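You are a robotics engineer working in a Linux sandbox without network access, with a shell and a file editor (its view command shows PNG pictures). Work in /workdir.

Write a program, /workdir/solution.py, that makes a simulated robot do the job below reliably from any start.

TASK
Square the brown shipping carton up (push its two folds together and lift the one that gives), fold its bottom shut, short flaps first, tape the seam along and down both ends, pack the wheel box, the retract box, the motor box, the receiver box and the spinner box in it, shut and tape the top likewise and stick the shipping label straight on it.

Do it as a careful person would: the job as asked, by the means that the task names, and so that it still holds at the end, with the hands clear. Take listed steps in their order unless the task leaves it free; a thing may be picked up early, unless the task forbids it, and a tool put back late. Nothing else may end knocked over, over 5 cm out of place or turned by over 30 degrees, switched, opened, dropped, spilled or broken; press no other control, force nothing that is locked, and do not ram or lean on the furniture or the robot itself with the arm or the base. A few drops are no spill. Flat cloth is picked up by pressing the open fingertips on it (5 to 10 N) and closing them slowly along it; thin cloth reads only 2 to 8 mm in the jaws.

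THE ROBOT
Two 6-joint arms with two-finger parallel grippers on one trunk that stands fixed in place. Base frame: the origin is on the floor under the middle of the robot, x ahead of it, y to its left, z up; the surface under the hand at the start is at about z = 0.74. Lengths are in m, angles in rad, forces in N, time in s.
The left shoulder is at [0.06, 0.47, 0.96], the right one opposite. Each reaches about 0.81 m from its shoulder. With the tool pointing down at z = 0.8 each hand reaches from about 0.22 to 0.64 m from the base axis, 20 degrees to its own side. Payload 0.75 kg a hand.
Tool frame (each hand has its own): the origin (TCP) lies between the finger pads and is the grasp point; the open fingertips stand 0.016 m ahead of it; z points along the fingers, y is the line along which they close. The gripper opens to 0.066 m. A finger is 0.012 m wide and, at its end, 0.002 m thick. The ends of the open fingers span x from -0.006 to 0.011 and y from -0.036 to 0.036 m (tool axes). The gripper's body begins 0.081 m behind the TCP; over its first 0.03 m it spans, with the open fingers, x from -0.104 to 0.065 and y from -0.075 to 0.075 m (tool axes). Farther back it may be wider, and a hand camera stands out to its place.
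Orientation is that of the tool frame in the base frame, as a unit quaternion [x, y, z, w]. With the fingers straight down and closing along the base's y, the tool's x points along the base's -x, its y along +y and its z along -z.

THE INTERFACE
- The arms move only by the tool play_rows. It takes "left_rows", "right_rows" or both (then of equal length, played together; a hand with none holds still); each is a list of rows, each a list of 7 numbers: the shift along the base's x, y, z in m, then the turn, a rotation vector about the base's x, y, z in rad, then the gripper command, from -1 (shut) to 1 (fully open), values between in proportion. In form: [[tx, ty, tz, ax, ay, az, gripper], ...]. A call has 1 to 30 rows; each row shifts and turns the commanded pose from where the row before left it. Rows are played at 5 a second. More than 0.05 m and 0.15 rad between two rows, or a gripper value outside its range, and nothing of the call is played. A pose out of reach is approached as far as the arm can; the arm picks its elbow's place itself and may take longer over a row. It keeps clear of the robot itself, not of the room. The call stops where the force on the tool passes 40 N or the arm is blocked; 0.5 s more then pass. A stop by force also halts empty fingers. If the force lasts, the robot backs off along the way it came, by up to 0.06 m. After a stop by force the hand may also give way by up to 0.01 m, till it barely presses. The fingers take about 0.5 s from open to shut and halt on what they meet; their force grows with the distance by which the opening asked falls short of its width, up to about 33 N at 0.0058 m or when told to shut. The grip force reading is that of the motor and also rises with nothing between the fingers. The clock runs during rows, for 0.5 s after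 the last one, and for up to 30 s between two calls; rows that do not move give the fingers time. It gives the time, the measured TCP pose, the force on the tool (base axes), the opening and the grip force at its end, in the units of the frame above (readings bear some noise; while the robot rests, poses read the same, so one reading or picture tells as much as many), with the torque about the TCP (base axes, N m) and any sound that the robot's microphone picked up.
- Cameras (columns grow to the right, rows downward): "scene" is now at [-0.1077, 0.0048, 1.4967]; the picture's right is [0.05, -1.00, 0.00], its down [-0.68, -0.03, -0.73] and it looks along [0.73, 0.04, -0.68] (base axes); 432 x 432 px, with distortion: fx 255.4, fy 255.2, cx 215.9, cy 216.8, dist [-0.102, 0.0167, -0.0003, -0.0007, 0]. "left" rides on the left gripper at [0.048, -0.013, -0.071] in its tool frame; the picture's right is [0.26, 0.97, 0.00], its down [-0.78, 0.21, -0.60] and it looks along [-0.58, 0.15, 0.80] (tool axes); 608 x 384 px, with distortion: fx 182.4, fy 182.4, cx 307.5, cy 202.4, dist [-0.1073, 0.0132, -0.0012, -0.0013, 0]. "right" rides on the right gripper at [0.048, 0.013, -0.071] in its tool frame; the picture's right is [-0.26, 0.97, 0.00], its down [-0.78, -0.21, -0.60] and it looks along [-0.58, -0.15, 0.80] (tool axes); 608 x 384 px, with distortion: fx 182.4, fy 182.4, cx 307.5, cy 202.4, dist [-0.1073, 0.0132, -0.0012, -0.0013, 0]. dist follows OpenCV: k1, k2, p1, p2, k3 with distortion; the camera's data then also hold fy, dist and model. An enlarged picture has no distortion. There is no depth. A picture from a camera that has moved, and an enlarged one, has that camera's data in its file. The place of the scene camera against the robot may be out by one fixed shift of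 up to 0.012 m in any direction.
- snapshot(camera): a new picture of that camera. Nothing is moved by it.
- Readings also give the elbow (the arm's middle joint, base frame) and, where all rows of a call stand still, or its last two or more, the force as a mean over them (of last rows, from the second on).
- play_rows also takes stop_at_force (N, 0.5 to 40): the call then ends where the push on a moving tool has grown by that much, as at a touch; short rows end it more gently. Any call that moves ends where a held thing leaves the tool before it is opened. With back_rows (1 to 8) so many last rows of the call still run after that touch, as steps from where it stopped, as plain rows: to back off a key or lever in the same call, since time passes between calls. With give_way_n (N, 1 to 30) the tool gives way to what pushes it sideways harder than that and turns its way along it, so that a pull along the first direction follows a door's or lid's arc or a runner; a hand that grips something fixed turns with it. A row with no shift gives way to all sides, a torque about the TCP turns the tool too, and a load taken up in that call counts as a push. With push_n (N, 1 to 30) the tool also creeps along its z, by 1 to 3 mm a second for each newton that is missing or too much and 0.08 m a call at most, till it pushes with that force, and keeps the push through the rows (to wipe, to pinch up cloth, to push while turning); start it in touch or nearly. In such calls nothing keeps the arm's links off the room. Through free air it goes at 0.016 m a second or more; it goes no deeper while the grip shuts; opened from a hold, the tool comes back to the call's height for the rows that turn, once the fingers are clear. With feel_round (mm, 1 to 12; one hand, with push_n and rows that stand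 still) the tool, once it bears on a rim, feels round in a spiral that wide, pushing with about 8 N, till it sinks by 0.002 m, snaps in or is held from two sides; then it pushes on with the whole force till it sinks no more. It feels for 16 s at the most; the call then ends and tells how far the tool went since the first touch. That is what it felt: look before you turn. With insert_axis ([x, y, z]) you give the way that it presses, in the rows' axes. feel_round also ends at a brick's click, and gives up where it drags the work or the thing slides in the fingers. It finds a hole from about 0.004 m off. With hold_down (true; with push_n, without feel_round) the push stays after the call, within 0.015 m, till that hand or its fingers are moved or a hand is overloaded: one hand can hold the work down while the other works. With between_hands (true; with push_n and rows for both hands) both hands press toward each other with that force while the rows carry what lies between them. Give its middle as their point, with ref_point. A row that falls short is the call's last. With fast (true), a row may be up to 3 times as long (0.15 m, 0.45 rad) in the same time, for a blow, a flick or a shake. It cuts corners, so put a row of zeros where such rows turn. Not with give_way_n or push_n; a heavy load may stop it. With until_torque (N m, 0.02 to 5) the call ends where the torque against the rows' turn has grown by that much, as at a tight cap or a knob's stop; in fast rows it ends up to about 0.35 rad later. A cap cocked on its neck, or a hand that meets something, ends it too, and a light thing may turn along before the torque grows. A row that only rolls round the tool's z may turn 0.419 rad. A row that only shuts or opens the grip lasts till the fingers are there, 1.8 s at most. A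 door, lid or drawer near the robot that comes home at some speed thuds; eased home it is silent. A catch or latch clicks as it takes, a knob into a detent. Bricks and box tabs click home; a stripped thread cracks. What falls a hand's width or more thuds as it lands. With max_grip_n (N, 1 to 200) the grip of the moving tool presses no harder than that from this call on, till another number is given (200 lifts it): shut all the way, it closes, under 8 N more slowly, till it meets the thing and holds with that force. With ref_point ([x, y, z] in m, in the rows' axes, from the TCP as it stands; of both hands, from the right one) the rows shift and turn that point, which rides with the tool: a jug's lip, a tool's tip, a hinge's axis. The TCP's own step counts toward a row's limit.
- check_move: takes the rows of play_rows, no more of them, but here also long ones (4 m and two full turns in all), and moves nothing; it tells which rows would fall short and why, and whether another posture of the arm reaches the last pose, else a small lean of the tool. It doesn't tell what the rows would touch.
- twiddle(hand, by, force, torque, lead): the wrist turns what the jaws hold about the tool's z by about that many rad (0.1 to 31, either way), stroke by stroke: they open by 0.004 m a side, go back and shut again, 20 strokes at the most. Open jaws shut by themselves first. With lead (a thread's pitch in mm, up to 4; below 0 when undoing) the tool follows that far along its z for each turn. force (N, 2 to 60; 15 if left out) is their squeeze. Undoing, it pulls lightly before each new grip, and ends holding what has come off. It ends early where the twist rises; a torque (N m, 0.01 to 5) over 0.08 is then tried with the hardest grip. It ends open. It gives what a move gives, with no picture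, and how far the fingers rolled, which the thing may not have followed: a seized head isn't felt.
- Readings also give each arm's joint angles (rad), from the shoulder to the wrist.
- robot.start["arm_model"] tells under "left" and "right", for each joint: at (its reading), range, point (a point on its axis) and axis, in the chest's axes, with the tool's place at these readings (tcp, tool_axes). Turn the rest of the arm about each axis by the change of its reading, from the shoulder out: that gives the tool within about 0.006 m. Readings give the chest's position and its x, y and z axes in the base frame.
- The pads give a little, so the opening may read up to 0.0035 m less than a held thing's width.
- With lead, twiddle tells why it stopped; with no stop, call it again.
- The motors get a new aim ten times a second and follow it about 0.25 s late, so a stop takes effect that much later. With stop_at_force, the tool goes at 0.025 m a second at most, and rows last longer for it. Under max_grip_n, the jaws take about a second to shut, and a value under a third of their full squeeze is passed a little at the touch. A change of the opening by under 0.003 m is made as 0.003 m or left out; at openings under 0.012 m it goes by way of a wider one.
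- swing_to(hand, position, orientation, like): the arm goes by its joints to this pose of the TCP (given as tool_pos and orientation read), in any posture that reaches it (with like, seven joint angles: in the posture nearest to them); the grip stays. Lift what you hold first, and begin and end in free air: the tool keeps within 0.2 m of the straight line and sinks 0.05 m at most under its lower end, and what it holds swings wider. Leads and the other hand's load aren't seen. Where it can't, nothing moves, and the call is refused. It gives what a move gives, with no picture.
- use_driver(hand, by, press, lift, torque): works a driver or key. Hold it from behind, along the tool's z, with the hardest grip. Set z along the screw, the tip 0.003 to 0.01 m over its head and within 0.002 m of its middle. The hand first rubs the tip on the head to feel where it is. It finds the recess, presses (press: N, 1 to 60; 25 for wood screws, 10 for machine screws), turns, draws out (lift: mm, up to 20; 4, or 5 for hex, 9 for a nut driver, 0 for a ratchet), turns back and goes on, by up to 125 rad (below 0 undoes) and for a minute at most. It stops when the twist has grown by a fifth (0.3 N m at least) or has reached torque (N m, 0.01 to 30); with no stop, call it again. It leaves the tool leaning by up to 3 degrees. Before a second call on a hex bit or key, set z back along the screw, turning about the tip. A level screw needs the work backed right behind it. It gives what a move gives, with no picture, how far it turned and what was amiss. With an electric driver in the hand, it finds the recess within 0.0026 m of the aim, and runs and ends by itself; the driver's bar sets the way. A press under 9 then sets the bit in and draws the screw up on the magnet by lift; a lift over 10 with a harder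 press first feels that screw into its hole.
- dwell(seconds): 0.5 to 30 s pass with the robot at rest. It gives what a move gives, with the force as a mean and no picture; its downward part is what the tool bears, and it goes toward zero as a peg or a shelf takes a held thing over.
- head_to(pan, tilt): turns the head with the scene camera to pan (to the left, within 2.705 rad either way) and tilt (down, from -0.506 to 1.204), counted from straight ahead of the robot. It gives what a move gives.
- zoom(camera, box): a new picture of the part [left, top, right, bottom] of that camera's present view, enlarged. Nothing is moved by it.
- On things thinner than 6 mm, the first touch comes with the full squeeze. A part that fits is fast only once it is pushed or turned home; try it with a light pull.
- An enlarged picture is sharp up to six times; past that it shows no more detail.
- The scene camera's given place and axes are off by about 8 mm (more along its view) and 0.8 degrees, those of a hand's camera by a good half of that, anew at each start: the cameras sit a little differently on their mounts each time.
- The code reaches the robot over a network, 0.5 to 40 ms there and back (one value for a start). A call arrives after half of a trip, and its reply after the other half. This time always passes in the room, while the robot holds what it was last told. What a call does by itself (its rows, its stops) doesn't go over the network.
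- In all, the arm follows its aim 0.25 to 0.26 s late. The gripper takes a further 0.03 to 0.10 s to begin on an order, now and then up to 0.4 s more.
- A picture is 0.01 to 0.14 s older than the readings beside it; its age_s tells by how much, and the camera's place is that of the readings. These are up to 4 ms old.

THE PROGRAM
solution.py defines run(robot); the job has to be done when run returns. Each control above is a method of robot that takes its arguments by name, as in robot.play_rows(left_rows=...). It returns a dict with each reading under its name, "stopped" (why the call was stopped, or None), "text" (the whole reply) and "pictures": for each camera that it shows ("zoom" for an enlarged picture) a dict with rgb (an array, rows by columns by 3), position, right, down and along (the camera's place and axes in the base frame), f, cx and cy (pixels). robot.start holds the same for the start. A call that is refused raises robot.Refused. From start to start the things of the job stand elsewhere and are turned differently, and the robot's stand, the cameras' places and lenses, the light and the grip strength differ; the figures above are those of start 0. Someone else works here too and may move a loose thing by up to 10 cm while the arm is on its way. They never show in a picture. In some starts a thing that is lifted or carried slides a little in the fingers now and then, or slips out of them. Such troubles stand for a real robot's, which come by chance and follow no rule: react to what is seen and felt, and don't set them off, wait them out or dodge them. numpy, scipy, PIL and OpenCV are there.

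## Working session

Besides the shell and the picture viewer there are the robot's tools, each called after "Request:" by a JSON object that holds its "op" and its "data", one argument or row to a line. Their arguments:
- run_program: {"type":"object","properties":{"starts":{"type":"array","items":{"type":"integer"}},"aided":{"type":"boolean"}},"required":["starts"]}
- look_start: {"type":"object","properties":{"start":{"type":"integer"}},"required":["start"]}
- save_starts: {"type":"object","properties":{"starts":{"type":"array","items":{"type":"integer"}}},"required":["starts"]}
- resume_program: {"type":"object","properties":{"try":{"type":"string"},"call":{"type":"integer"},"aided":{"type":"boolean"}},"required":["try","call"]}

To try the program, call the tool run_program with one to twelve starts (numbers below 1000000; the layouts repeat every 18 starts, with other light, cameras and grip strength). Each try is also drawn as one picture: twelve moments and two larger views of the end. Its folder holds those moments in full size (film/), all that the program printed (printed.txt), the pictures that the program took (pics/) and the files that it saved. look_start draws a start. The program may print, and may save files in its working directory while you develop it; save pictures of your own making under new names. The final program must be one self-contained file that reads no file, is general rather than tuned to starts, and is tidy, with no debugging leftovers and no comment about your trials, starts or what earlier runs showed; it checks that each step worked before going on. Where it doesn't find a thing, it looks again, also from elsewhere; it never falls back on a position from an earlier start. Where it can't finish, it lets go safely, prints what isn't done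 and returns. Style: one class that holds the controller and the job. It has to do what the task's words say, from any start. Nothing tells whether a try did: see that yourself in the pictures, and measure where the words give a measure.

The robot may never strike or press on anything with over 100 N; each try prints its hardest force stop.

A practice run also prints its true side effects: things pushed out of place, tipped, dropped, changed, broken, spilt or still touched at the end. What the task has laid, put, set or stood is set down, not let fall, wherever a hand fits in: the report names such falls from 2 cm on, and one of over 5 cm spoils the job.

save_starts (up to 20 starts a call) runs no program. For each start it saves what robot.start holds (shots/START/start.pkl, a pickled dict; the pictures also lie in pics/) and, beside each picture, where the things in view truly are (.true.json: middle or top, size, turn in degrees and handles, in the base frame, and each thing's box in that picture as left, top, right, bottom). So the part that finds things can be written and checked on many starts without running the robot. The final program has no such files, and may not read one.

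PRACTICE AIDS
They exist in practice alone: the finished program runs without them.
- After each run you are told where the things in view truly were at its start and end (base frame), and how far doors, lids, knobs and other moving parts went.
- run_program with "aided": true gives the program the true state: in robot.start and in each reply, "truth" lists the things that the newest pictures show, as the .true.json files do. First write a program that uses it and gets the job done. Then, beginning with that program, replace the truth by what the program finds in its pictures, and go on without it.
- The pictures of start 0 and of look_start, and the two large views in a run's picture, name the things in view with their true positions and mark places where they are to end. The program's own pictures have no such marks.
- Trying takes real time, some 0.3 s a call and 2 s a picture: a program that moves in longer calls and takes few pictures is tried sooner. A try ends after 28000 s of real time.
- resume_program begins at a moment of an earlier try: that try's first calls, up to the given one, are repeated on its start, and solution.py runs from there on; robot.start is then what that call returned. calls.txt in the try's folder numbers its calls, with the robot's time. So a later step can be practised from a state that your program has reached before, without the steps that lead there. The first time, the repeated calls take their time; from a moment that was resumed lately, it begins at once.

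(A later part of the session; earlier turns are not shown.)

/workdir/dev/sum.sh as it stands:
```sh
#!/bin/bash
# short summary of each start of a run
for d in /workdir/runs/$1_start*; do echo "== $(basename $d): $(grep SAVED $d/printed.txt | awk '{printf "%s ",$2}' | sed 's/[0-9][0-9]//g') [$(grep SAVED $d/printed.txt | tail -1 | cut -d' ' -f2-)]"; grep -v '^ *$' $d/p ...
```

```bash
cd /workdir && N=8 bash dev/sum.sh 133 | grep -v 'snap, rip' | sed 's/calibrate.*crease hold tape roll carry flare stow stow stow stow stow fold hold tape stick/all/' | cut -c1-170; grep -h both_held runs/133_start*/printed.txt | sed 's/ *both_held //' | paste - - - -
```

```text
== 133_start100: all  [23stick 767 t 894]
[766] end label s,w,z -2,45,-4 yaw -1 tilt 0 ft [0.845, 0.846] age 0 e -0,2,2 F 6,-1,3
ALL DONE
== 133_start101: all  [23stick 776 t 914]
[775] end label s,w,z -3,47,-3 yaw 1 tilt 1 ft [0.845, 0.847] age 0 e -3,-3,6 F 6,-2,1
ALL DONE
== 133_start102: all  [23stick 796 t 957]
[795] end label s,w,z 3,47,-4 yaw 0 tilt 0 ft [0.845, 0.845] age 0 e -2,-1,4 F 6,-2,2
ALL DONE
== 133_start103: all  [23stick 795 t 928]
[794] end label s,w,z -1,50,-4 yaw 0 tilt 0 ft [0.845, 0.846] age 0 e -1,-1,7 F 6,-2,2
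ALL DONE
== 133_start104: all  [23stick 824 t 929]
[823] end label s,w,z -8,45,-3 yaw -1 tilt 1 ft [0.845, 0.846] age 0 e -0,-4,3 F 6,-2,2
ALL DONE
== 133_start105: calibrate pop stand twist start fold carry crease hold tape hold tape roll carry flare stow stow stow stow stow fold hold tape stick  [24stick 895 t 1073
[894] end label s,w,z 1,48,-3 yaw 1 tilt 0 ft [0.846, 0.847] age 0 e 2,-1,6 F 5,-2,2
ALL DONE
== 133_start106: calibrate slide pop stand twist start fold carry crease hold tape roll carry flare stow stow stow stow stow fold hold hold hold tape hold tape hold tape 
  <665> stopped in row 7 (left hand): the held thing left the tool
Trouble: a move was cut short (stopped in row 7 (left hand): the held thing left the tool).
  <719> stopped in row 5 (left hand): the held thing left the tool
Trouble: a move was cut short (stopped in row 5 (left hand): the held thing left the tool).
Trouble: the seam is not taped.
Trouble: the tape does not take hold on the near wall.
GAVE UP
== 133_start107: calibrate slide pop stand twist start fold carry crease hold tape roll carry flare stow stow stow stow stow crease fold hold tape  [23tape 790 t 882]
Trouble: a flap does not stay folded.
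  <807> stopped in row 20 (left hand): the held thing left the tool
Trouble: a move was cut short (stopped in row 20 (left hand): the held thing left the tool).
Trouble: the label does not lie flat and straight.
Trouble: the label does not lie flat and straight.
Trouble: the label does not lie flat and straight.
GAVE UP
== 133_start96: all  [23stick 742 t 865]
[741] end label s,w,z -4,43,-3 yaw -1 tilt 1 ft [0.845, 0.847] age 0 e 0,-1,7 F 7,-2,2
ALL DONE
== 133_start97: calibrate slide pop stand twist start fold carry crease hold tape roll carry flare stow stow stow stow stow  [19stow 529 t 609]
Trouble: a move was cut short (stopped in row 4 (left hand): the force on the tool passed its limit at 40 N (the readings are from after the stop)).
  <587> stopped in row 1 (right hand): the arm was blocked (hand on something outside)
Trouble: a move was cut short (stopped in row 1 (right hand): the arm was blocked (hand on something outside)).
  <632> stopped in row 1 (right hand): the arm was blocked (hand on something outside)
Trouble: a move was cut short (stopped in row 1 (right hand): the arm was blocked (hand on something outside)).
  <650> stopped in row 3 (left hand): the force on the tool passed its limit at 40 N (the readings are from after the stop)
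Trouble: a move was cut short (stopped in row 3 (left hand): the force on the tool passed its limit at 40 N (the readings are from after the stop)).
GAVE UP
== 133_start98: all  [23stick 810 t 924]
[809] end label s,w,z -6,49,-4 yaw -1 tilt 0 ft [0.845, 0.846] age 0 e 1,-1,6 F 6,-2,3
ALL DONE
== 133_start99: all  [23stick 862 t 968]
[861] end label s,w,z -8,45,-4 yaw 0 tilt 0 ft [0.845, 0.845] age 0 e 1,-2,6 F 6,-2,3
ALL DONE
True [0.64, 0.74, 0.83] across -4	True [0.75, 0.88, 0.95] across -6	True [0.68, 0.75, 0.87] across -7	True [0.79, 0.87, 0.95] across -7
True [0.62, 0.71, 0.79] across -3	True [0.84, 0.88, 0.94] across -5	True [0.75, 0.78, 0.89] across -4	True [0.74, 0.75, 0.9] across -6
True [0.72, 0.8, 0.9] across -5	True [0.81, 0.86, 0.95] across -8	True [0.68, 0.79, 0.88] across -3	True [0.73, 0.88, 0.95] across -3
True [0.83, 0.9, 0.96] across -6	True [0.68, 0.75, 0.86] across -5	True [0.74, 0.76, 0.85] across -7	True [0.82, 0.88, 0.95] across -3
True [0.75, 0.83, 0.9] across -4	True [0.8, 0.85, 0.93] across -4	True [0.82, 0.83, 0.92] across -6	True [0.8, 0.86, 0.91] across -4
True [0.79, 0.86, 0.91] across -8	True [0.81, 0.85, 0.9] across -5	True [0.69, 0.71, 0.84] across -7	True [0.79, 0.86, 0.98] across -4
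True [0.72, 0.82, 0.92] across -3	True [0.81, 0.87, 0.96] across -6	True [0.67, 0.77, 0.87] across -4	True [0.66, 0.76, 0.85] across -3
True [0.82, 0.89, 0.96] across -5	True [0.62, 0.68, 0.8] across -9	True [0.78, 0.86, 0.92] across -8	
```

```bash
cd /workdir; ls runs | tail -15; wc -l src/*.py; cat dev/res.sh dev/at.sh dev/pr.sh; ls runs/133_start107 | head -80
```

```text
130_start89
131_start89
132_start95
133_start100
133_start101
133_start102
133_start103
133_start104
133_start105
133_start106
133_start107
133_start96
133_start97
133_start98
133_start99
  173 src/a_geometry.py
  248 src/b_vision.py
  238 src/c_arms.py
  157 src/d_sight.py
  443 src/e_carton.py
  261 src/f_tape.py
  227 src/g_pack.py
  112 src/h_label.py
   61 src/y_job.py
    4 src/z_run.py
 1924 total
#!/bin/bash
# usage: res.sh "RUN/state:first:last[:extra code]" ...   one entry per start; prints the resume call numbers
cd /workdir; python3 - "$@" <<'P'
import sys,re
T={}
for a in sys.argv[1:]:
    st,f,l,*x=a.split(':',3); run,name=st.split('/')
    n=int([l_.split()[2] for l_ in open(f'/workdir/runs/{run}/printed.txt') if l_.startswith('SAVED '+name+' ')][0])
    T[int(run.split('start')[1].split('_')[0])]=(st,n,int(f),int(l),x[0] if x else ''); print(run,n)
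open('/workdir/dev/m8.py','w').write(open('/workdir/dev/p1.py').read()+open('/workdir/dev/full.py').read()+f'''
def main(robot,S):
    T={T!r}
    st,n,f,l,x=list(T.values())[0] if DRY else T[int(os.getcwd().split('start')[-1].split('_')[0])]
    s=Dev(robot,st,n); S.append(s); exec(x,globals(),{{'s':s}}); job(s,f,l)
''')
P
bash dev/mk.sh dev/m8.py ${1%%:*} | grep -v 'left q'
#!/bin/bash
# usage: at.sh "RUN:call:code" ...  resume at any logged call (state = latest saved before it; aim, goal from the log)
cd /workdir; python3 - "$@" <<'P'
import sys,pickle
T={}
for a in sys.argv[1:]:
    run,n,x=a.split(':',2); n=int(n)
    st=[l.split()[1] for l in open(f'/workdir/runs/{run}/printed.txt') if l.startswith('SAVED ') and int(l.split()[2])<=n][-1]
    T[int(run.split('start')[1].split('_')[0])]=(run,st,n,x); print(run,st,n)
open('/workdir/dev/m8.py','w').write(open('/workdir/dev/p1.py').read()+open('/workdir/dev/full.py').read()+f'''
def main(robot,S):
    T={T!r}
    run,st,n,x=list(T.values())[0] if DRY else T[int(os.getcwd().split('start')[-1].split('_')[0])]
    s=Dev(robot,run+'/'+st,n); S.append(s)
    _,s.aim,s.goal,r=[e for e in pickle.load(open(f'/workdir/runs/{{run}}/log2.pkl','rb')) if e[0]<=n][-1]
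    if DRY: robot.r.update(r); robot.aim=dict(s.aim); s.now=dict(robot.r)
    s.jaws={{h:-1 if r[h+'_grip_force']>5 or r[h+'_finger_gap']<0.003 else r[h+'_finger_gap']/0.033-1 for h in HANDS}}
    exec(x,dict(globals(),s=s))
''')
P
cat src/[a-y]_*.py dev/dv.py dev/g.py dev/m8.py > solution.py; python3 dev/dry.py | grep -v 'left q'
#!/bin/bash
for n in "$@"; do for d in /workdir/runs/${n}_start*; do echo "== $(basename $d)"; grep -v '^ *$\|see1\|SAVED' $d/printed.txt | sed 's/; the commanded pose is now the measured one//; s/ play_rows>/>/; s/ age 0 g 66 hand.*//; s/ (the readings are from after the stop)//; s/: [klfr][a-z]*=.*\( in\| true\)/\1/' | awk '/heard: rip(, rip)*$/{printf "r";next}{print}' | cut -c1-${W:-130}; done; done
01calibrate.state
02slide.state
03pop.state
04stand.state
05twist.state
06start.state
07fold.state
08carry.state
09crease.state
10hold.state
11tape.state
12roll.state
13carry.state
14flare.state
15stow.state
16stow.state
17stow.state
18stow.state
19stow.state
20crease.state
21fold.state
22hold.state
23tape.state
calls.txt
film
film.png
fit001.jpg
fit002.jpg
fit003.jpg
fit004.jpg
fit005.jpg
fit006.jpg
fit007.jpg
fit008.jpg
fit009.jpg
fit010.jpg
fit011.jpg
fit012.jpg
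fit013.jpg
fit014.jpg
fit015.jpg
fit016.jpg
fit017.jpg
fit018.jpg
fit019.jpg
fit020.jpg
fit021.jpg
fit022.jpg
fit023.jpg
fit024.jpg
fit025.jpg
fit026.jpg
fit027.jpg
fit028.jpg
fit029.jpg
fit030.jpg
fit031.jpg
fit032.jpg
fit033.jpg
fit034.jpg
fit035.jpg
fit036.jpg
fit037.jpg
fit038.jpg
fit039.jpg
fit040.jpg
fit041.jpg
fit042.jpg
fit043.jpg
fit044.jpg
fit045.jpg
fit046.jpg
fit047.jpg
fit048.jpg
fit049.jpg
fit050.jpg
fit051.jpg
fit052.jpg
fit053.jpg
fit054.jpg
```

```bash
cd /workdir; cat src/h_label.py src/y_job.py src/z_run.py
```

```text
    # The label

    def fit_label(self, view, guesses, spread):
        return self.locate([(CUBE[None] * LABEL, ['label'])], [whitened(view)], lambda x: flat_pose(*x), guesses, spread, dark=-1)

    def label_on_feeder(self, camera):
        """The label's pose on its feeder, x away from the robot; None if it is not seen there."""
        for x, y in self.patches(self.look(camera), 'label', LABEL_LEVEL, 0.045)[:6]:
            if np.linalg.norm(vec(x, y) - shoulder('left')[:2]) < 0.7:
                guesses = [vec(x, y, yaw, LABEL_LEVEL) for yaw in (-30, 0, 30)]
                view = self.look(camera, vec(x, y, LABEL_LEVEL), 0.22)
                place, quality = self.fit_label(view, guesses, vec(0.015, 0.015, 12, 0.0001))
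                if quality > 0.65:
                    return flat_pose(*place[:2], wrap(place[2], 180), place[3])
        return None

    def find_label(self):
        if lay := self.label_on_feeder('scene') or self.label_on_feeder('left'):
            return lay
        raise RuntimeError('the label is not found')

    def take_label(self):
        """Pinch the end of the label that stands out from the feeder and draw it off, the wrist clear of the trunk."""
        def hand(back, rise=0.0):
            p, R = compose(lay, LABEL_GRASP)
            return tip_at(p + R @ Z * TIP - R @ Z * back + Z * rise, turn(R @ X, np.interp(p[0], [0.42, 0.48], [23, 12])) @ R)

        if not self.near(*TAPE_PLACE, 0.045):
            self.bring_to_tape_place()
        lay = self.find_label()
        self.jaws['left'] = -0.2
        for _ in range(4):
            self.travel(left=hand(0.035, 0.12))
            last, lay = lay, self.find_label()
            if np.linalg.norm(lay[0] - last[0]) < 0.02:
                break
        self.glide(left=hand(0.035))
        self.settle('left')
        self.glide(0.01, left=hand(0))
        self.settle('left')
        self.grip(5, left=-1)
        self.label = 'held'
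        away = -lay[1] @ X * np.clip(lay[0][0] - 0.415, 0.035, 0.1)
        self.glide(0.01, left=[shifted(hand(0), away * share + Z * rise) for share, rise in ((1, 0.005), (1.1, 0.04), (1.1, 0.09))])
        self.rise(1.0, 'left')

    def label_pose(self, grasp, arc, slope, rise=0.0, back=0.0):
        """The left hand's pose for the label, taut and `arc` degrees up from its far edge's place on the left flap."""
        c, d, W = self.axes()
        free = LABEL[0] - 0.015
        spot = c + d * (LABEL[0] / 2 - free * cos(arc) - back) + W * 0.043 + Z * (self.top() + free * sin(arc) + rise)
        return compose((spot, turn(Z, self.place[2]) @ turn(Y, slope)), shifted(grasp, X * (free - LABEL[0] / 2)))

    def feel_label(self):
        """The hand's pose on the label, as the scene camera sees it."""
        def pose_of(x):
            pinch = placed(LABEL_GRASP, Z * TIP)
            return compose(invert(LABEL_GRASP), (pinch + vec(*x[:2], 0) - turn(Z, x[2]) @ pinch, turn(Z, x[2])))

        def draw(x):
            return [project(view, placed(compose(hand, pose_of(x)), label_solids(x[3])))]

        hand = self.pose('left')
        view = whitened(self.look('scene', placed(hand, Z * 0.05), 0.22))
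        likes, guess, spread = [likeness(view, 'label')], vec(0, 0, 0, 16), vec(0.003, 0.003, 4, 3)
        x, quality = fit(draw, overlay(draw, guess, spread, likes)[0], guess, spread, [view], likes, (10, 6, 3))
        if quality < 0.3 and self.label_on_feeder('scene'):
            self.label = 'on its feeder'
            raise RuntimeError('the label has stayed on its feeder')
        return invert(pose_of(x)) if quality > 0.3 else LABEL_GRASP

    def lay_label(self):
        """Lay the label on the carton, far edge first, and let go of it."""
        self.hover(lambda: {'left': self.label_pose(LABEL_GRASP, 33, 22, 0.03)})
        self.settle('left')
        grasp = self.feel_label()
        self.glide(0.006, left=self.label_pose(grasp, 33, 22, 0.015))
        self.settle('left', within=0.0015)
        self.glide(0.006, left=[self.label_pose(grasp, *stage) for stage in ((33, 22), (22, 32), (11, 42, 0, -0.002))])
        self.grip(left=-0.6)
        self.label = 'laid'
        self.glide(0.005, left=[self.label_pose(grasp, 11, 42, -0.004, back) for back in (0.02, 0.045)])
        self.rise(self.top() + 0.1, 'left')
        self.park('left')

    def press_label(self):
        def tips(along, rise):
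            c, d, W = self.axes()
            return tip_at(c + d * along + W * 0.043 + Z * (self.top() + rise), leaning(-d * 10, x=d), 0.003)

        self.survey()
        self.travel(left=tips(0.04, 0.05))
        for along in (0.042, 0, -0.042):
            self.glide(0.015, left=tips(along, 0.012))
            self.glide(0.008, {'left': -Z * 7}, left=[tips(along, 0)] * 3)
            self.glide(0.015, left=tips(along, 0.02))
        self.rise(self.top() + 0.1, 'left')
        self.park('left')
        self.survey()
        c, d, W = self.axes()
        guess = np.r_[(c + W * 0.043)[:2], self.place[2], self.top()]
        place, quality = self.fit_label(self.look('scene', self.middle(), 0.35), [guess], vec(0.01, 0.01, 6, 0.0001))
        if quality < 0.6 or abs(place[2] - self.place[2]) > 6:
            raise RuntimeError('the label does not lie flat and straight')

    def stick_label(self):
        if self.label == 'on its feeder':
            self.take_label()
        if self.label == 'held':
            self.lay_label()
        self.press_label()

    # The job

    def bring_to_tape_place(self):
        move, within = (self.carry, 0.015) if self.upper[2] < 30 and not self.packed else (self.slide_by_corners, 0.02)
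        self.insist(lambda: move(TAPE_PLACE), lambda: self.near(*TAPE_PLACE, within), 'the carton is not where it is taped')

    def let_go(self):
        """Put back what the hands hold and take them out of the way."""
        if free := [h for h in HANDS if not self.laden(h)]:
            self.grip(**{h: min(1, self.gap(h) / 0.033 - 0.4) for h in free})
        self.rise(1.06, *HANDS)
        if self.box:
            self.return_box()
        self.park('right')
        if self.gun:
            self.rise(1.15, 'left')
        if self.gun_home:
            self.return_gun()
        self.park('left')

    def recover(self):
        """Clear the hands away and find out how the carton stands."""
        self.let_go()
        self.tell_apart(*FLAP_STATES if self.stance != 'lying' else ())

    def attempt(self, step, *arguments):
        """Do a step, afresh if it goes wrong; tells whether it is done."""
        for again in range(4):
            try:
                if again:
                    self.recover()
                step(*arguments)
                return True
            except (RuntimeError, self.robot.Refused) as trouble:
                print(f'Trouble: {trouble}.')
        return False

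    def plan(self):
        return {'calibrating': [[self.calibrate]],
                'squaring the carton up': [[self.square_up]],
                'folding the bottom': [[self.start_short_flaps], [self.fold_short_flaps], [self.bring_to_tape_place], [self.crease_long_flaps]],
                'taping the bottom': [[self.seal]],
                'turning the carton over': [[self.turn_over], [self.bring_to_tape_place], [self.flare_long_flaps]],
                **{f'packing the {name} box': [[self.pack_box, name]] for name in BOXES},
                'folding the top': [[self.fold_top]],
                'taping the top': [[self.seal]],
                'sticking the label on': [[self.stick_label]]}

    def work(self):
        plan = self.plan()
        for i, steps in enumerate(plan.values()):
            if not all(self.attempt(*step) for step in steps):
                print(f'Not done: {", ".join(list(plan)[i:])}.')
                try:
                    self.label = None
                    self.let_go()
                except (RuntimeError, self.robot.Refused) as trouble:
                    print(f'The hands are not clear: {trouble}.')
                return
        print('The carton is packed, taped and labelled.')


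def run(robot):
    Packer(robot).work()
```

```bash
cd /workdir; grep -n 'SAVED 23tape' -A60 runs/133_start107/printed.txt | cut -c1-220 | head -80; cat dev/lg.py; python3 dev/lg.py 133_start107 795 812 | cut -c1-200; ls runs/133_start107 | tail -30; ls runs/133_start107/film
```

```text
154:SAVED 23tape 790 t 882
155-   tape far ################# ok [True]
156-   tape near #######.....##### ok [True]
157-  <807 play_rows> stopped in row 20 (left hand): the held thing left the tool; the commanded pose is now the measured one
158-Trouble: a move was cut short (stopped in row 20 (left hand): the held thing left the tool; the commanded pose is now the measured one).
159-   [819] f237 see3 q0.78 362,55,41,89 u 89,89,95,90: ktf=90 ftf=90 lbf=90 ltf=90 lw=92 in 352,51,748 yaw 41
160-   [821] f238 see1 q0.95 363,56,41,89 u 89,89,95,90: kbf=90 ktf=90 ftf=90 lbf=90 ltf=90 lw=92 rbf=90 rtf=92 true 354,54,792 yaw 41
161-   [838] f240 see3 q0.81 363,55,41,89 u 90,89,96,90: ktf=89 ftf=90 lbf=90 ltf=90 lw=92 in 352,51,748 yaw 41
162-   [853] f241 see3 q0.80 363,54,41,89 u 90,89,96,90: ktf=90 ftf=90 lbf=90 ltf=90 lw=92 in 352,51,748 yaw 41
163-Trouble: the label does not lie flat and straight.
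164-   [863] f254 see3 q0.84 363,53,41,90 u 97,89,96,91: ktf=90 ftf=90 lbf=90 ltf=90 lw=92 in 352,51,748 yaw 41
165-   [866] f255 see3 q0.82 363,54,41,90 u 97,89,96,91: ktf=90 ftf=90 lbf=90 ltf=90 lw=92 in 352,51,748 yaw 41
166-   [881] f256 see3 q0.82 363,54,41,90 u 97,89,96,91: ktf=90 ftf=90 lbf=90 ltf=90 lw=92 in 352,51,748 yaw 41
167-Trouble: the label does not lie flat and straight.
168-   [891] f269 see3 q0.84 363,53,41,90 u 98,90,88,91: ktf=90 ftf=90 lbf=90 ltf=90 lw=92 in 352,51,748 yaw 41
169-   [894] f270 see3 q0.86 363,53,41,90 u 98,90,88,91: ktf=90 ftf=90 lbf=90 ltf=90 lw=92 in 352,51,748 yaw 41
170-   [909] f271 see3 q0.86 363,53,41,90 u 98,90,88,91: ktf=90 ftf=90 lbf=90 ltf=90 lw=92 in 352,51,748 yaw 41
171-Trouble: the label does not lie flat and straight.
172-GAVE UP
173-                                                                                                                                                                                                                        
exec(open('/workdir/src/a_geometry.py').read())
import pickle,sys,glob
run,a,b=sys.argv[1],int(sys.argv[2]),int(sys.argv[3])
st=sorted(glob.glob(f'/workdir/runs/{sys.argv[4] if len(sys.argv)>4 else run}/*.state'))
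if st: bias=pickle.load(open(st[0],'rb'))['bias']
else:
    l=[l for l in open(f'/workdir/runs/{run}/printed.txt') if l.startswith('calib')][-1].split('|')
    bias={h:np.array(eval(l[i+1]))/1e3 for i,h in enumerate(HANDS)}
I=lambda v,k=1:','.join(f'{x*k:.0f}' for x in v)
for n,aim,goal,r in pickle.load(open(f'/workdir/runs/{run}/log2.pkl','rb')):
    if a<=n<=b:
        o=str(n)
        for h in HANDS:
            p,R=forward(h,np.delete(r[h+'_joint angles'],2)+bias[h]); g,G=forward(h,goal[h]); tip=p+R[:,2]*TIP
            o+=f" | {h[0]} {I(tip,1e3)} e {I(tip-g-G[:,2]*TIP,1e3)} r {I(np.degrees(rotvec_of(R@G.T)))} F {I(r[h+'_contact_force'])} g{r[h+'_finger_gap']*1e3:.0f}"
        print(o)
797 | l 397,343,976 e -59,-142,42 r 61,-62,-63 F 0,0,3 g27 | r 326,-380,1049 e -4,-0,5 r 0,-0,-0 F 2,1,-0 g66
798 | l 455,479,934 e -1,-5,0 r -0,2,-1 F 2,0,3 g27 | r 326,-380,1049 e -4,-0,5 r 0,-0,-0 F 1,1,-0 g66
801 | l 451,479,817 e -4,-5,2 r -0,2,-0 F -3,-1,5 g27 | r 325,-380,1048 e -5,-0,4 r 0,-0,-0 F 2,1,1 g66
802 | l 455,483,814 e 0,-1,-1 r -0,0,0 F -3,-2,6 g27 | r 325,-380,1049 e -5,-0,5 r 0,-0,-0 F 2,1,1 g66
803 | l 486,466,811 e 0,-0,-4 r 0,0,-0 F -4,-2,5 g27 | r 325,-380,1049 e -5,-0,5 r 0,-0,-0 F 2,-0,0 g66
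804 | l 488,468,814 e 2,2,-1 r -0,0,0 F 2,2,-7 g27 | r 325,-380,1049 e -5,-0,5 r 0,-0,-0 F 0,1,1 g66
805 | l 486,467,815 e 1,0,0 r -0,-0,0 F 4,1,-6 g27 | r 325,-380,1049 e -5,-0,5 r 0,-0,-0 F 2,1,0 g66
806 | l 485,467,815 e -0,0,-0 r 0,-0,-0 F 4,2,-2 g4 | r 325,-380,1049 e -5,-0,5 r 0,-0,-0 F 2,0,0 g66
807 | l 375,465,908 e -0,-1,3 r -1,0,0 F -0,1,2 g0 | r 325,-380,1049 e -5,-0,5 r 0,-0,-0 F 0,1,1 g66
808 | l 375,466,908 e 0,0,0 r -0,-0,0 F -1,1,3 g0 | r 325,-381,1049 e -5,-1,5 r -0,-0,-0 F -0,1,1 g66
809 | l 373,464,1050 e -2,-2,-6 r -0,0,-0 F 0,0,-4 g0 | r 325,-381,1049 e -5,-1,5 r -0,-0,-0 F 1,0,0 g66
810 | l 373,464,1050 e -2,-1,-6 r -0,0,-0 F 0,-0,-5 g0 | r 328,-379,1046 e -2,1,2 r 0,0,-0 F -1,-1,0 g66
811 | l 331,367,1040 e 1,-13,-4 r -25,22,96 F -6,0,-4 g0 | r 329,-379,1045 e -1,1,1 r 0,-0,-0 F -3,-0,1 g66
812 | l 330,382,1038 e -0,2,-6 r 1,1,0 F -5,2,-4 g0 | r 329,-379,1045 e -1,1,1 r 0,-0,-0 F -2,-2,1 g66
fit252.jpg
fit253.jpg
fit254.jpg
fit255.jpg
fit256.jpg
fit257.jpg
fit258.jpg
fit259.jpg
fit260.jpg
fit261.jpg
fit262.jpg
fit263.jpg
fit264.jpg
fit265.jpg
fit266.jpg
fit267.jpg
fit268.jpg
fit269.jpg
fit270.jpg
fit271.jpg
fit272.jpg
fit273.jpg
log2.pkl
pics
printed.txt
solution.py
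tape275.jpg
tape276.jpg
tape793.jpg
tape794.jpg
00_0s.png
01_95s.png
02_233s.png
03_420s.png
04_496s.png
05_516s.png
06_557s.png
07_607s.png
08_648s.png
09_780s.png
10_887s.png
11_1010s.png
```

```bash
cd /workdir; cat src/a_geometry.py src/c_arms.py
```

```text
"""Set up a flat shipping carton, tape its bottom, pack five boxes in it, tape its top and label it.

Things are found by laying models of their outlines on the pictures. The joints are soft, so moves are planned
in joint angles, with leads for friction and load, after the joints' errors have been measured with the cameras.
A pose is a pair of position and rotation matrix in the base frame. Angles are in degrees, but those of joints in rad.
"""
import itertools
import re

import cv2
import numpy as np
from scipy.ndimage import gaussian_filter, map_coordinates, maximum_filter
from scipy.optimize import least_squares
from scipy.spatial.transform import Rotation

HANDS = ('left', 'right')
CAMERAS = ('scene',) + HANDS
SIDE = {'left': 1, 'right': -1}
X, Y, Z = np.eye(3)
TABLE = 0.74

# Arm: joint limits, stiffness (N m/rad) and the lag that friction causes (rad).
LOW = np.array([-3.054, -1.815, 0.035, -3.054, -1.833, -3.054])
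HIGH = np.array([3.054, 1.222, 3.107, 3.054, 2.199, 3.054])
STIFFNESS = np.array([50.0, 250.0, 240.0, 70.0, 40.0, 10.0])
FRICTION = np.array([0.002, 0.012, 0.006, 0.004, 0.005, 0.004])
MAX_TRIM = np.array([0.16, 0.07, 0.05, 0.08, 0.12, 0.25])
TIP = 0.016


def vec(*values):
    return np.array(values, float)


def unit(v):
    return v / np.linalg.norm(v)


def sin(degrees):
    return np.sin(np.radians(degrees))


def cos(degrees):
    return np.cos(np.radians(degrees))


def heading(degrees):
    return vec(cos(degrees), sin(degrees), 0)


def bearing(v):
    return np.degrees(np.arctan2(v[1], v[0]))


def wrap(degrees, period=360):
    return (degrees + period / 2) % period - period / 2


def spin(rotvec):
    return cv2.Rodrigues(np.asarray(rotvec, float))[0]


def turn(axis, degrees):
    return spin(axis * np.radians(degrees))


def rotvec_of(R):
    return Rotation.from_matrix(R).as_rotvec()


def frame(z, x=None, y=None):
    """Tool axes with the fingers along z, and x or y as near to the given way as can be."""
    z = unit(z)
    x = np.cross(y, z) if x is None else x
    x = unit(x - z * (x @ z))
    return np.column_stack([x, np.cross(z, x), z])


def leaning(lean, x=None, y=None):
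    """Tool axes with the fingers down, the wrist leaning the way of `lean` by its length in degrees."""
    angle = np.linalg.norm(lean)
    return frame(-Z * cos(angle) - lean * sin(angle) / max(angle, 1e-9), x, y)


def tip_at(point, R, x=0.0, y=0.0):
    """The pose that puts this place of the fingertips on the point."""
    return point - R @ vec(x, y, TIP), R


def shoulder(hand):
    return vec(0.06, 0.47 * SIDE[hand], 0.96)


def stretch(hand, pose):
    """The wrist's distance from the shoulder."""
    return np.linalg.norm(placed(pose, -Z * 0.2) - shoulder(hand))


def within_reach(hand, pose, most=0.595):
    """The pose, drawn level towards the shoulder as far as need be."""
    out = placed(pose, -Z * 0.2) - shoulder(hand)
    share = np.sqrt(most**2 - out[2] ** 2) / np.linalg.norm(out[:2])
    return shifted(pose, out * vec(1, 1, 0) * min(share - 1, 0))


def forward(hand, q):
    s = -SIDE[hand]
    R = spin(Z * s * q[0]) @ spin(Y * q[1])
    p = shoulder(hand) + R @ vec(0.0596, 0, 0.3)
    R = R @ spin(Y * q[2])
    p = p + R[:, 2] * 0.3
    R = R @ spin(Z * s * q[3]) @ spin(Y * q[4]) @ spin(Z * s * q[5])
    return p + R[:, 2] * 0.2, R


def arm_angles(hand, pose):
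    """The three joint angles that bring the wrist to its place for a pose, or towards it."""
    upper, kink = np.hypot(0.0596, 0.3), np.arctan2(0.0596, 0.3)
    w = placed(pose, -Z * 0.2) - shoulder(hand)
    d = np.clip(np.linalg.norm(w), 0.05, upper + 0.2995)
    return vec(-SIDE[hand] * np.arctan2(w[1], w[0]),
               np.arctan2(np.hypot(w[0], w[1]), w[2]) - np.arccos((upper**2 + d * d - 0.09) / (2 * upper * d)) - kink,
               np.pi - np.arccos((upper**2 + 0.09 - d * d) / (0.6 * upper)) + kink)


def inverse(hand, pose):
    """Joint angles for a pose, with the wrist bent down; None if out of reach."""
    s, q = -SIDE[hand], arm_angles(hand, pose)
    M = (spin(Z * s * q[0]) @ spin(Y * (q[1] + q[2]))).T @ pose[1]
    q = np.r_[q, s * np.arctan2(M[1, 2], M[0, 2]), np.arccos(np.clip(M[2, 2], -1, 1)), s * np.arctan2(M[2, 1], -M[2, 0])]
    return q if stretch(hand, pose) < 0.6053 and np.all(q > LOW + 0.02) and np.all(q < HIGH - 0.02) else None


def offset(a, b):
    """Shift and turn from pose a to pose b."""
    return np.r_[b[0] - a[0], rotvec_of(b[1] @ a[1].T)]


def jacobian(hand, q):
    here = forward(hand, q)
    return np.column_stack([offset(here, forward(hand, q + d)) for d in np.eye(6) * 1e-4]) * 1e4


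def between(a, b, t):
    d = offset(a, b) * t
    return a[0] + d[:3], spin(d[3:]) @ a[1]


def steps(a, b, shift, angle):
    d = offset(a, b)
    return max(1, int(np.ceil(max(np.linalg.norm(d[:3]) / shift, np.linalg.norm(d[3:]) / angle))))


def shifted(pose, shift):
    return pose[0] + shift, pose[1]


def compose(a, b):
    return a[0] + a[1] @ b[0], a[1] @ b[1]


def invert(pose):
    return -pose[1].T @ pose[0], pose[1].T


def nudged(pose, change):
    """The pose shifted and turned in its own axes."""
    return compose(pose, (change[:3], spin(change[3:6])))


def in_step(stages):
    """Turn a list of the hands' poses into a list of poses for each hand."""
    return {h: [stage[h] for stage in stages] for h in stages[0]}


# Where the carton is worked on: x, y and the way of its seam.
FLAT_X = 0.445
STAND_PLACE = vec(0.375, 0.02, 90)
TAPE_PLACE = vec(0.37, 0.06, 41)
TURN_PLACE = vec(0.38, 0.02, 47)

# Two stacks that leave the near short flap room to swing. For each box: the box under it, how far behind
# its middle it is held, and its middle along the seam with the hand's lean, as it sinks and as it is let go.
STOWAGE = {'wheel': (None, 0.016, (0.04, 28), (0.072, 30)), 'retract': ('wheel', 0.016, (0.04, 28), (0.072, 30)),
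           'motor': (None, 0.0, (-0.022, 15), (-0.008, 18)), 'receiver': ('retract', 0.012, (0.04, 28), (0.072, 31)),
           'spinner': ('motor', 0.0, (-0.012, 18), (0.007, 18))}

# Angles that the right, far, left and near flap may spring back to; the last three are left by a fold that has failed.
FLAP_STATES = np.array([[0, 0, 0, 0], [0, 35, 0, 35], [0, 95, 0, 95], [48, 90, 48, 90], [90, 90, 90, 90], [-15, 0, -15, 0],
                        [48, 90, 0, 90], [0, 90, 48, 90], [0, 55, 0, 90]], float)

# Joint angles from which the hand cameras look at the flat carton.
OUTLOOKS = np.array([[0.5, 0.6, 1.0, 0.35, 1.7, -0.3], [0.0, 0.33, 1.7, 0.74, 1.38, -1.36], [0.27, 0.34, 1.76, 0.68, 1.11, -2.1],
                     [0.55, -0.04, 2.2, 0.52, 0.51, -1.02], [0.75, 0.17, 1.9, 0.0, 0.67, 0.22], [0.65, 0.09, 2.0, -0.05, 0.66, 1.36],
                     [1.1, 0.06, 1.76, -0.55, 1.17, 1.13], [0.62, 0.5, 1.1, -0.08, 1.62, 1.3]])


class Packer:
    def __init__(self, robot):
        self.robot = robot
        self.now = robot.start
        self.bias = {h: np.zeros(6) for h in HANDS}  # true joint angles less their readings
        self.trim = {h: np.zeros(6) for h in HANDS}  # lead of the aim that carries the load
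        self.lead = {h: np.zeros(6) for h in HANDS}  # lead of the aim that overcomes friction
        self.aim = {h: self.reading(h) for h in HANDS}  # what the motors were last told
        self.goal = {h: self.joints(h) for h in HANDS}  # where the joints are meant to be
        self.jaws = {h: 1.0 for h in HANDS}
        self.heard = ''
        self.adrift = set()  # hands whose aim the robot has cut short
        self.gain = {c: np.ones(3) for c in CAMERAS}  # white balance
        self.slip = {c: np.zeros(6) for c in CAMERAS}  # errors of the cameras on their mounts
        self.lens = {}
        self.good_fit = 0.25  # the share of the carton's outline that has to match; more once the cameras are calibrated
        self.stance = 'lying'
        self.place = vec(0.42, 0.01, 90, 2)  # the carton's x, y, way of its seam and angle between its walls
        self.gun = None  # the tape gun's pose in the left hand
        self.gun_home = self.gun_place = None  # where it belongs while it is away, and where it was lifted from
        self.strips = []  # for each strip of tape on the seam, whether it was heard to stay whole
        self.packed = set()
        self.box = None  # the held box's name, its pose in the right hand, and the hand's pose where it picked it up
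        self.label = 'on its feeder'  # later 'held', then 'laid'
        self.upper, self.lower = np.zeros(4), np.zeros(4)  # angles of the carton's flaps
        self.expected = []  # the state that the carton is being brought into, till it is seen

    # Arms

    def call(self, name, **arguments):
        reply = getattr(self.robot, name)(**arguments)
        if 'left_tool_pos' in reply:
            self.now = reply
        self.heard += ' '.join(line for line in reply['text'].splitlines() if line.startswith('heard'))
        return reply

    def reading(self, hand):
        return np.array(self.now[hand + '_tool_pos']), Rotation.from_quat(self.now[hand + '_orientation']).as_matrix()

    def joints(self, hand):
        return np.delete(self.now[hand + '_joint angles'], 2) + self.bias[hand]

    def pose(self, hand):
        return forward(hand, self.joints(hand))

    def target(self, hand):
        return forward(hand, self.goal[hand])

    def gap(self, hand):
        return self.now[hand + '_finger_gap']

    def laden(self, hand):
        return self.box if hand == 'right' else self.gun or self.label == 'held'

    def span(self):
        """The distance between the two hands' fingertips."""
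        left, right = (placed(self.pose(h), Z * TIP) for h in HANDS)
        return np.linalg.norm(left - right)

    def solve(self, hand, pose):
        """Joint angles for the pose, or for one a little short of it where the arm is stretched."""
        for most in np.arange(0.603, 0.55, -0.003):
            reached = within_reach(hand, pose, most)
            if np.linalg.norm(reached[0] - pose[0]) < 0.03 and (q := inverse(hand, reached)) is not None:
                return q
        raise RuntimeError(f'the {hand} hand cannot reach {pose[0].round(3)}')

    def drive(self, paths, push={}, again=4):
        """Play lists of joint angles, one per hand, with the leads for load and friction added.

        A nearly straight elbow is moved slowly, since its friction reads as a great force there.
        """
        rows, stages = {h: [] for h in paths}, []
        last, gaps = {h: self.joints(h) for h in paths}, {h: self.gap(h) for h in paths}
        for i in range(max(map(len, paths.values()))):
            aims, parts = {}, 1
            for h, path in paths.items():
                q = self.goal[h] = path[min(i, len(path) - 1)]
                way = q - last[h]
                self.lead[h] = np.where(np.abs(way) > 0.002, FRICTION * np.sign(way), self.lead[h] * (i > 0))
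                last[h] = q
                parts = max(parts, int(abs(way[2]) / (0.02 + 0.3 * max(q[2] - 0.5, 0) ** 2)))
                lead = self.trim[h] + self.lead[h] + self.strain(h, push.get(h, np.zeros(3)))
                aims[h] = forward(h, np.clip(q - self.bias[h] + lead, LOW, HIGH))
            parts = max(parts, *(steps(self.aim[h], aims[h], 0.049, 0.147) for h in paths))
            stages += [i] * parts
            for h in paths:
                rows[h] += [[*map(float, offset(self.aim[h], aims[h]) / parts), float(self.jaws[h])]] * parts
                self.aim[h] = aims[h]
        for first in range(0, len(stages), 30):
            reply = self.call('play_rows', **{h + '_rows': rows[h][first:first + 30] for h in paths})
            reason = reply['stopped']
            if 'hand out of reach' in reply['text']:
                self.adrift |= set(paths)
                if any(np.linalg.norm(self.reading(h)[0] - self.aim[h][0]) > 0.03 for h in paths):
                    reason = reason or 'out of reach'
            if reason:
                self.adrift |= set(paths)
                self.aim.update({h: self.reading(h) for h in paths})
                row = re.search(r'row (\d+).*left the tool', reason)
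                if row and again and all(self.gap(h) > 0.3 * gaps[h] - 0.0003 for h in paths):
                    i = stages[first + int(row[1]) - 1]
                    return self.drive({h: path[min(i, len(path) - 1):] for h, path in paths.items()}, push, again - 1)
                self.goal.update({h: self.joints(h) for h in paths})
                self.relax(*paths)
                raise RuntimeError(f'a move was cut short ({reason})')

    def route(self, paths, shift, angle):
        """Joint angles along straight lines through lists of poses, in step for both hands."""
        paths = {h: path if isinstance(path, list) else [path] for h, path in paths.items()}
        here = {h: self.target(h) for h in paths}
        out = {h: [] for h in paths}
        for i in range(max(map(len, paths.values()))):
            there = {h: path[min(i, len(path) - 1)] for h, path in paths.items()}
            count = max(steps(here[h], there[h], shift, angle) for h in paths)
            for h in paths:
                out[h] += [self.solve(h, between(here[h], there[h], (k + 1) / count)) for k in range(count)]
            here = there
        return out

    def glide(self, shift=0.03, push={}, **paths):
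        """Move along straight lines through poses, without feedback on the way; `push` gives forces to put on."""
        self.drive(self.route(paths, shift, 0.12), push)

    def travel(self, **poses):
        """Move through free air, joint by joint, without dipping."""
        def joints_at(t):
            q = q0 + (q1 - q0) * t
            passing = forward(h, q)
            dip = between(self.target(h), forward(h, q1), t)[0][2] - passing[0][2]
            return np.r_[arm_angles(h, within_reach(h, shifted(passing, Z * dip), 0.6)), q[3:]] if dip > 0.002 else q

        paths = {}
        for h, pose in poses.items():
            q0, q1 = self.goal[h], self.solve(h, pose)
            marks = [forward(h, joints_at(t)) for t in np.linspace(0, 1, 11)]
            count = max(steps(a, b, 0.004, 0.013) for a, b in zip(marks, marks[1:]))
            paths[h] = [joints_at((k + 1) / count) for k in range(count)]
        self.drive(paths)

    def learn_load(self, hand):
        """Take over as load whatever part of the joints' lag friction cannot explain."""
        q = inverse(hand, self.aim[hand])
        if q is not None:
            lag = q + self.bias[hand] - self.joints(hand) - self.strain(hand, np.zeros(3))
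            self.trim[hand] = np.clip(np.clip(self.trim[hand], lag - FRICTION, lag + FRICTION), -MAX_TRIM, MAX_TRIM)

    def strain(self, hand, push):
        """How far the joints give under a push of the fingertips or the roller, and under the gun's weight."""
        J, R = jacobian(hand, self.goal[hand]), self.target(hand)[1]
        loads = [(Z * TIP, push)]
        if hand == 'left' and self.gun:
            loads = [(self.gun[0], push), (placed(self.gun, GUN_CENTRE), Z * GUN_WEIGHT)]
        return sum(np.r_[force, np.cross(R @ point, force)] for point, force in loads) @ J / STIFFNESS

    def relax(self, *hands):
        for h in hands:
            self.trim[h] = np.zeros(6)

    def creep(self, shift, **paths):
        """Move through poses in short steps, making up for the load."""
        route = self.route(paths, shift, shift * 10)
        for qs in zip(*route.values()):
            for h in route:
                self.learn_load(h)
            self.drive({h: [q] for h, q in zip(route, qs)})

    def miss(self, hand):
        return offset(self.target(hand), self.pose(hand))

    def settle(self, *hands, within=0.002, tries=4):
        for _ in range(tries):
            late = [h for h in hands if np.linalg.norm(self.miss(h) * vec(1, 1, 1, 0.1, 0.1, 0.1)) > within]
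            if not late:
                return
            for h in late:
                self.learn_load(h)
            self.drive({h: [self.goal[h]] for h in late})

    def grip(self, rows=3, most=200, **jaws):
        self.jaws.update(jaws)
        self.call('play_rows', max_grip_n=most, **{h + '_rows': [[0.0] * 6 + [float(g)]] * rows for h, g in jaws.items()})

    def swing(self, hand, pose):
        """Give the motors a fresh aim."""
        q = self.goal[hand] = self.solve(hand, pose)
        self.adrift.discard(hand)
        p, R = self.aim[hand] = forward(hand, q - self.bias[hand])
        self.call('swing_to', hand=hand, position=p.tolist(), orientation=Rotation.from_matrix(R).as_quat().tolist(),
                  like=np.insert(q - self.bias[hand], 2, 0).tolist())

    def rise(self, height, *hands):
        """Lift the hands straight up; where a wrist cannot keep the hand's way, it stays as it is."""
        self.relax(*hands)
        paths = {}
        for h in hands:
            q = self.goal[h]
            while (pose := forward(h, q))[0][2] < height - 0.01 and len(paths.setdefault(h, [])) < 15:
                pose = within_reach(h, shifted(pose, Z * min(0.04, height - pose[0][2])), max(0.57, stretch(h, pose) - 0.005))
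                new = inverse(h, pose)
                q = np.r_[arm_angles(h, pose), q[3:]] if new is None or new[4] < 0.2 or np.abs(new - q).max() > 0.6 else new
                paths[h].append(q)
        if paths:
            self.drive(paths)

    def park(self, *hands):
        """Out of the way, with the hand cameras facing the middle of the table."""
        self.relax(*hands)
        self.jaws.update({h: 1 for h in hands if not self.laden(h)})
        poses = {h: (vec(0.33, 0.38 * SIDE[h], 1.06), frame(-Z, x=Y * SIDE[h])) for h in hands}
        self.travel(**poses)
        for h in hands:
            if h in self.adrift or np.abs(self.joints(h) - self.goal[h]).max() > 0.4:
                self.swing(h, poses[h])
```

```bash
cd /workdir; cat dev/mont.py | head -20; python3 dev/mont.py 3 520 runs/133_start107/film/10_887s.png runs/133_start107/film/11_1010s.png runs/133_start107/fit23[3-6].jpg; grep -n -i 'label\|feeder' src/b_vision.py | cut -c1-220; sed -n '795,810p' runs/133_start107/calls.txt | cut -c1-200
```

```text
import os
if os.path.exists("/workdir/view/a.png"): os.remove("/workdir/view/a.png")
import sys,glob
from PIL import Image, ImageDraw
import numpy as np
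# usage: mont.py cols width files...
cols=int(sys.argv[1]); w=int(sys.argv[2]); fs=sys.argv[3:]
ims=[]
for f in fs:
    m=Image.open(f).convert('RGB'); a=np.asarray(m)/255.; m=Image.fromarray((a**0.7*255).astype('uint8'))
    m=m.resize((w,int(m.height*w/m.width)),Image.LANCZOS); ImageDraw.Draw(m).text((3,3),f.split('/')[-1][:-4],fill=(255,255,0)); ims.append(m)
rows=[ims[i:i+cols] for i in range(0,len(ims),cols)]
H=sum(max(m.height for m in r) for r in rows)
W=Image.new('RGB',(w*min(cols,len(ims)),H)); y=0
for r in rows:
    for i,m in enumerate(r): W.paste(m,(i*w,y))
    y+=max(m.height for m in r)
W.save('/workdir/view/a.png')
6:LABEL = vec(0.114, 0.076, 0.0004)
7:LABEL_LEVEL = TABLE + 0.075
8:LABEL_GRASP = tip_at(X * (0.014 - LABEL[0] / 2), turn(Z, -30) @ frame(X, y=Z))
18:           'receiver': (140, 30, 0.27, 1.1, 0.08), 'spinner': (355, 23, 0.3, 1.1, 0.1), 'label': (40, 100, -1, 0.17, 0.45),
100:def label_solids(droop):
101:    """The label in three parts, hanging from its -x end."""
102:    parts = [turn(Y, droop * k) @ X * LABEL[0] / 3 for k in (0, 1, 1.3)]
103:    ends = np.cumsum([-X * LABEL[0] / 2] + parts, axis=0)
104:    return np.array([block(end + part / 2, part, Y * LABEL[1], Z * LABEL[2]) for end, part in zip(ends, parts)])
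795 887.2 s snapshot
796 887.3 s zoom
797 893.9 s play_rows
798 897.4 s play_rows
799 897.4 s snapshot
800 897.5 s zoom
801 898.9 s play_rows
802 899.6 s play_rows
803 900.9 s play_rows
804 901.6 s play_rows
805 902.3 s play_rows
806 904.0 s play_rows
807 909.0 s play_rows
808 910.2 s play_rows
809 911.5 s play_rows
810 912.2 s play_rows
```

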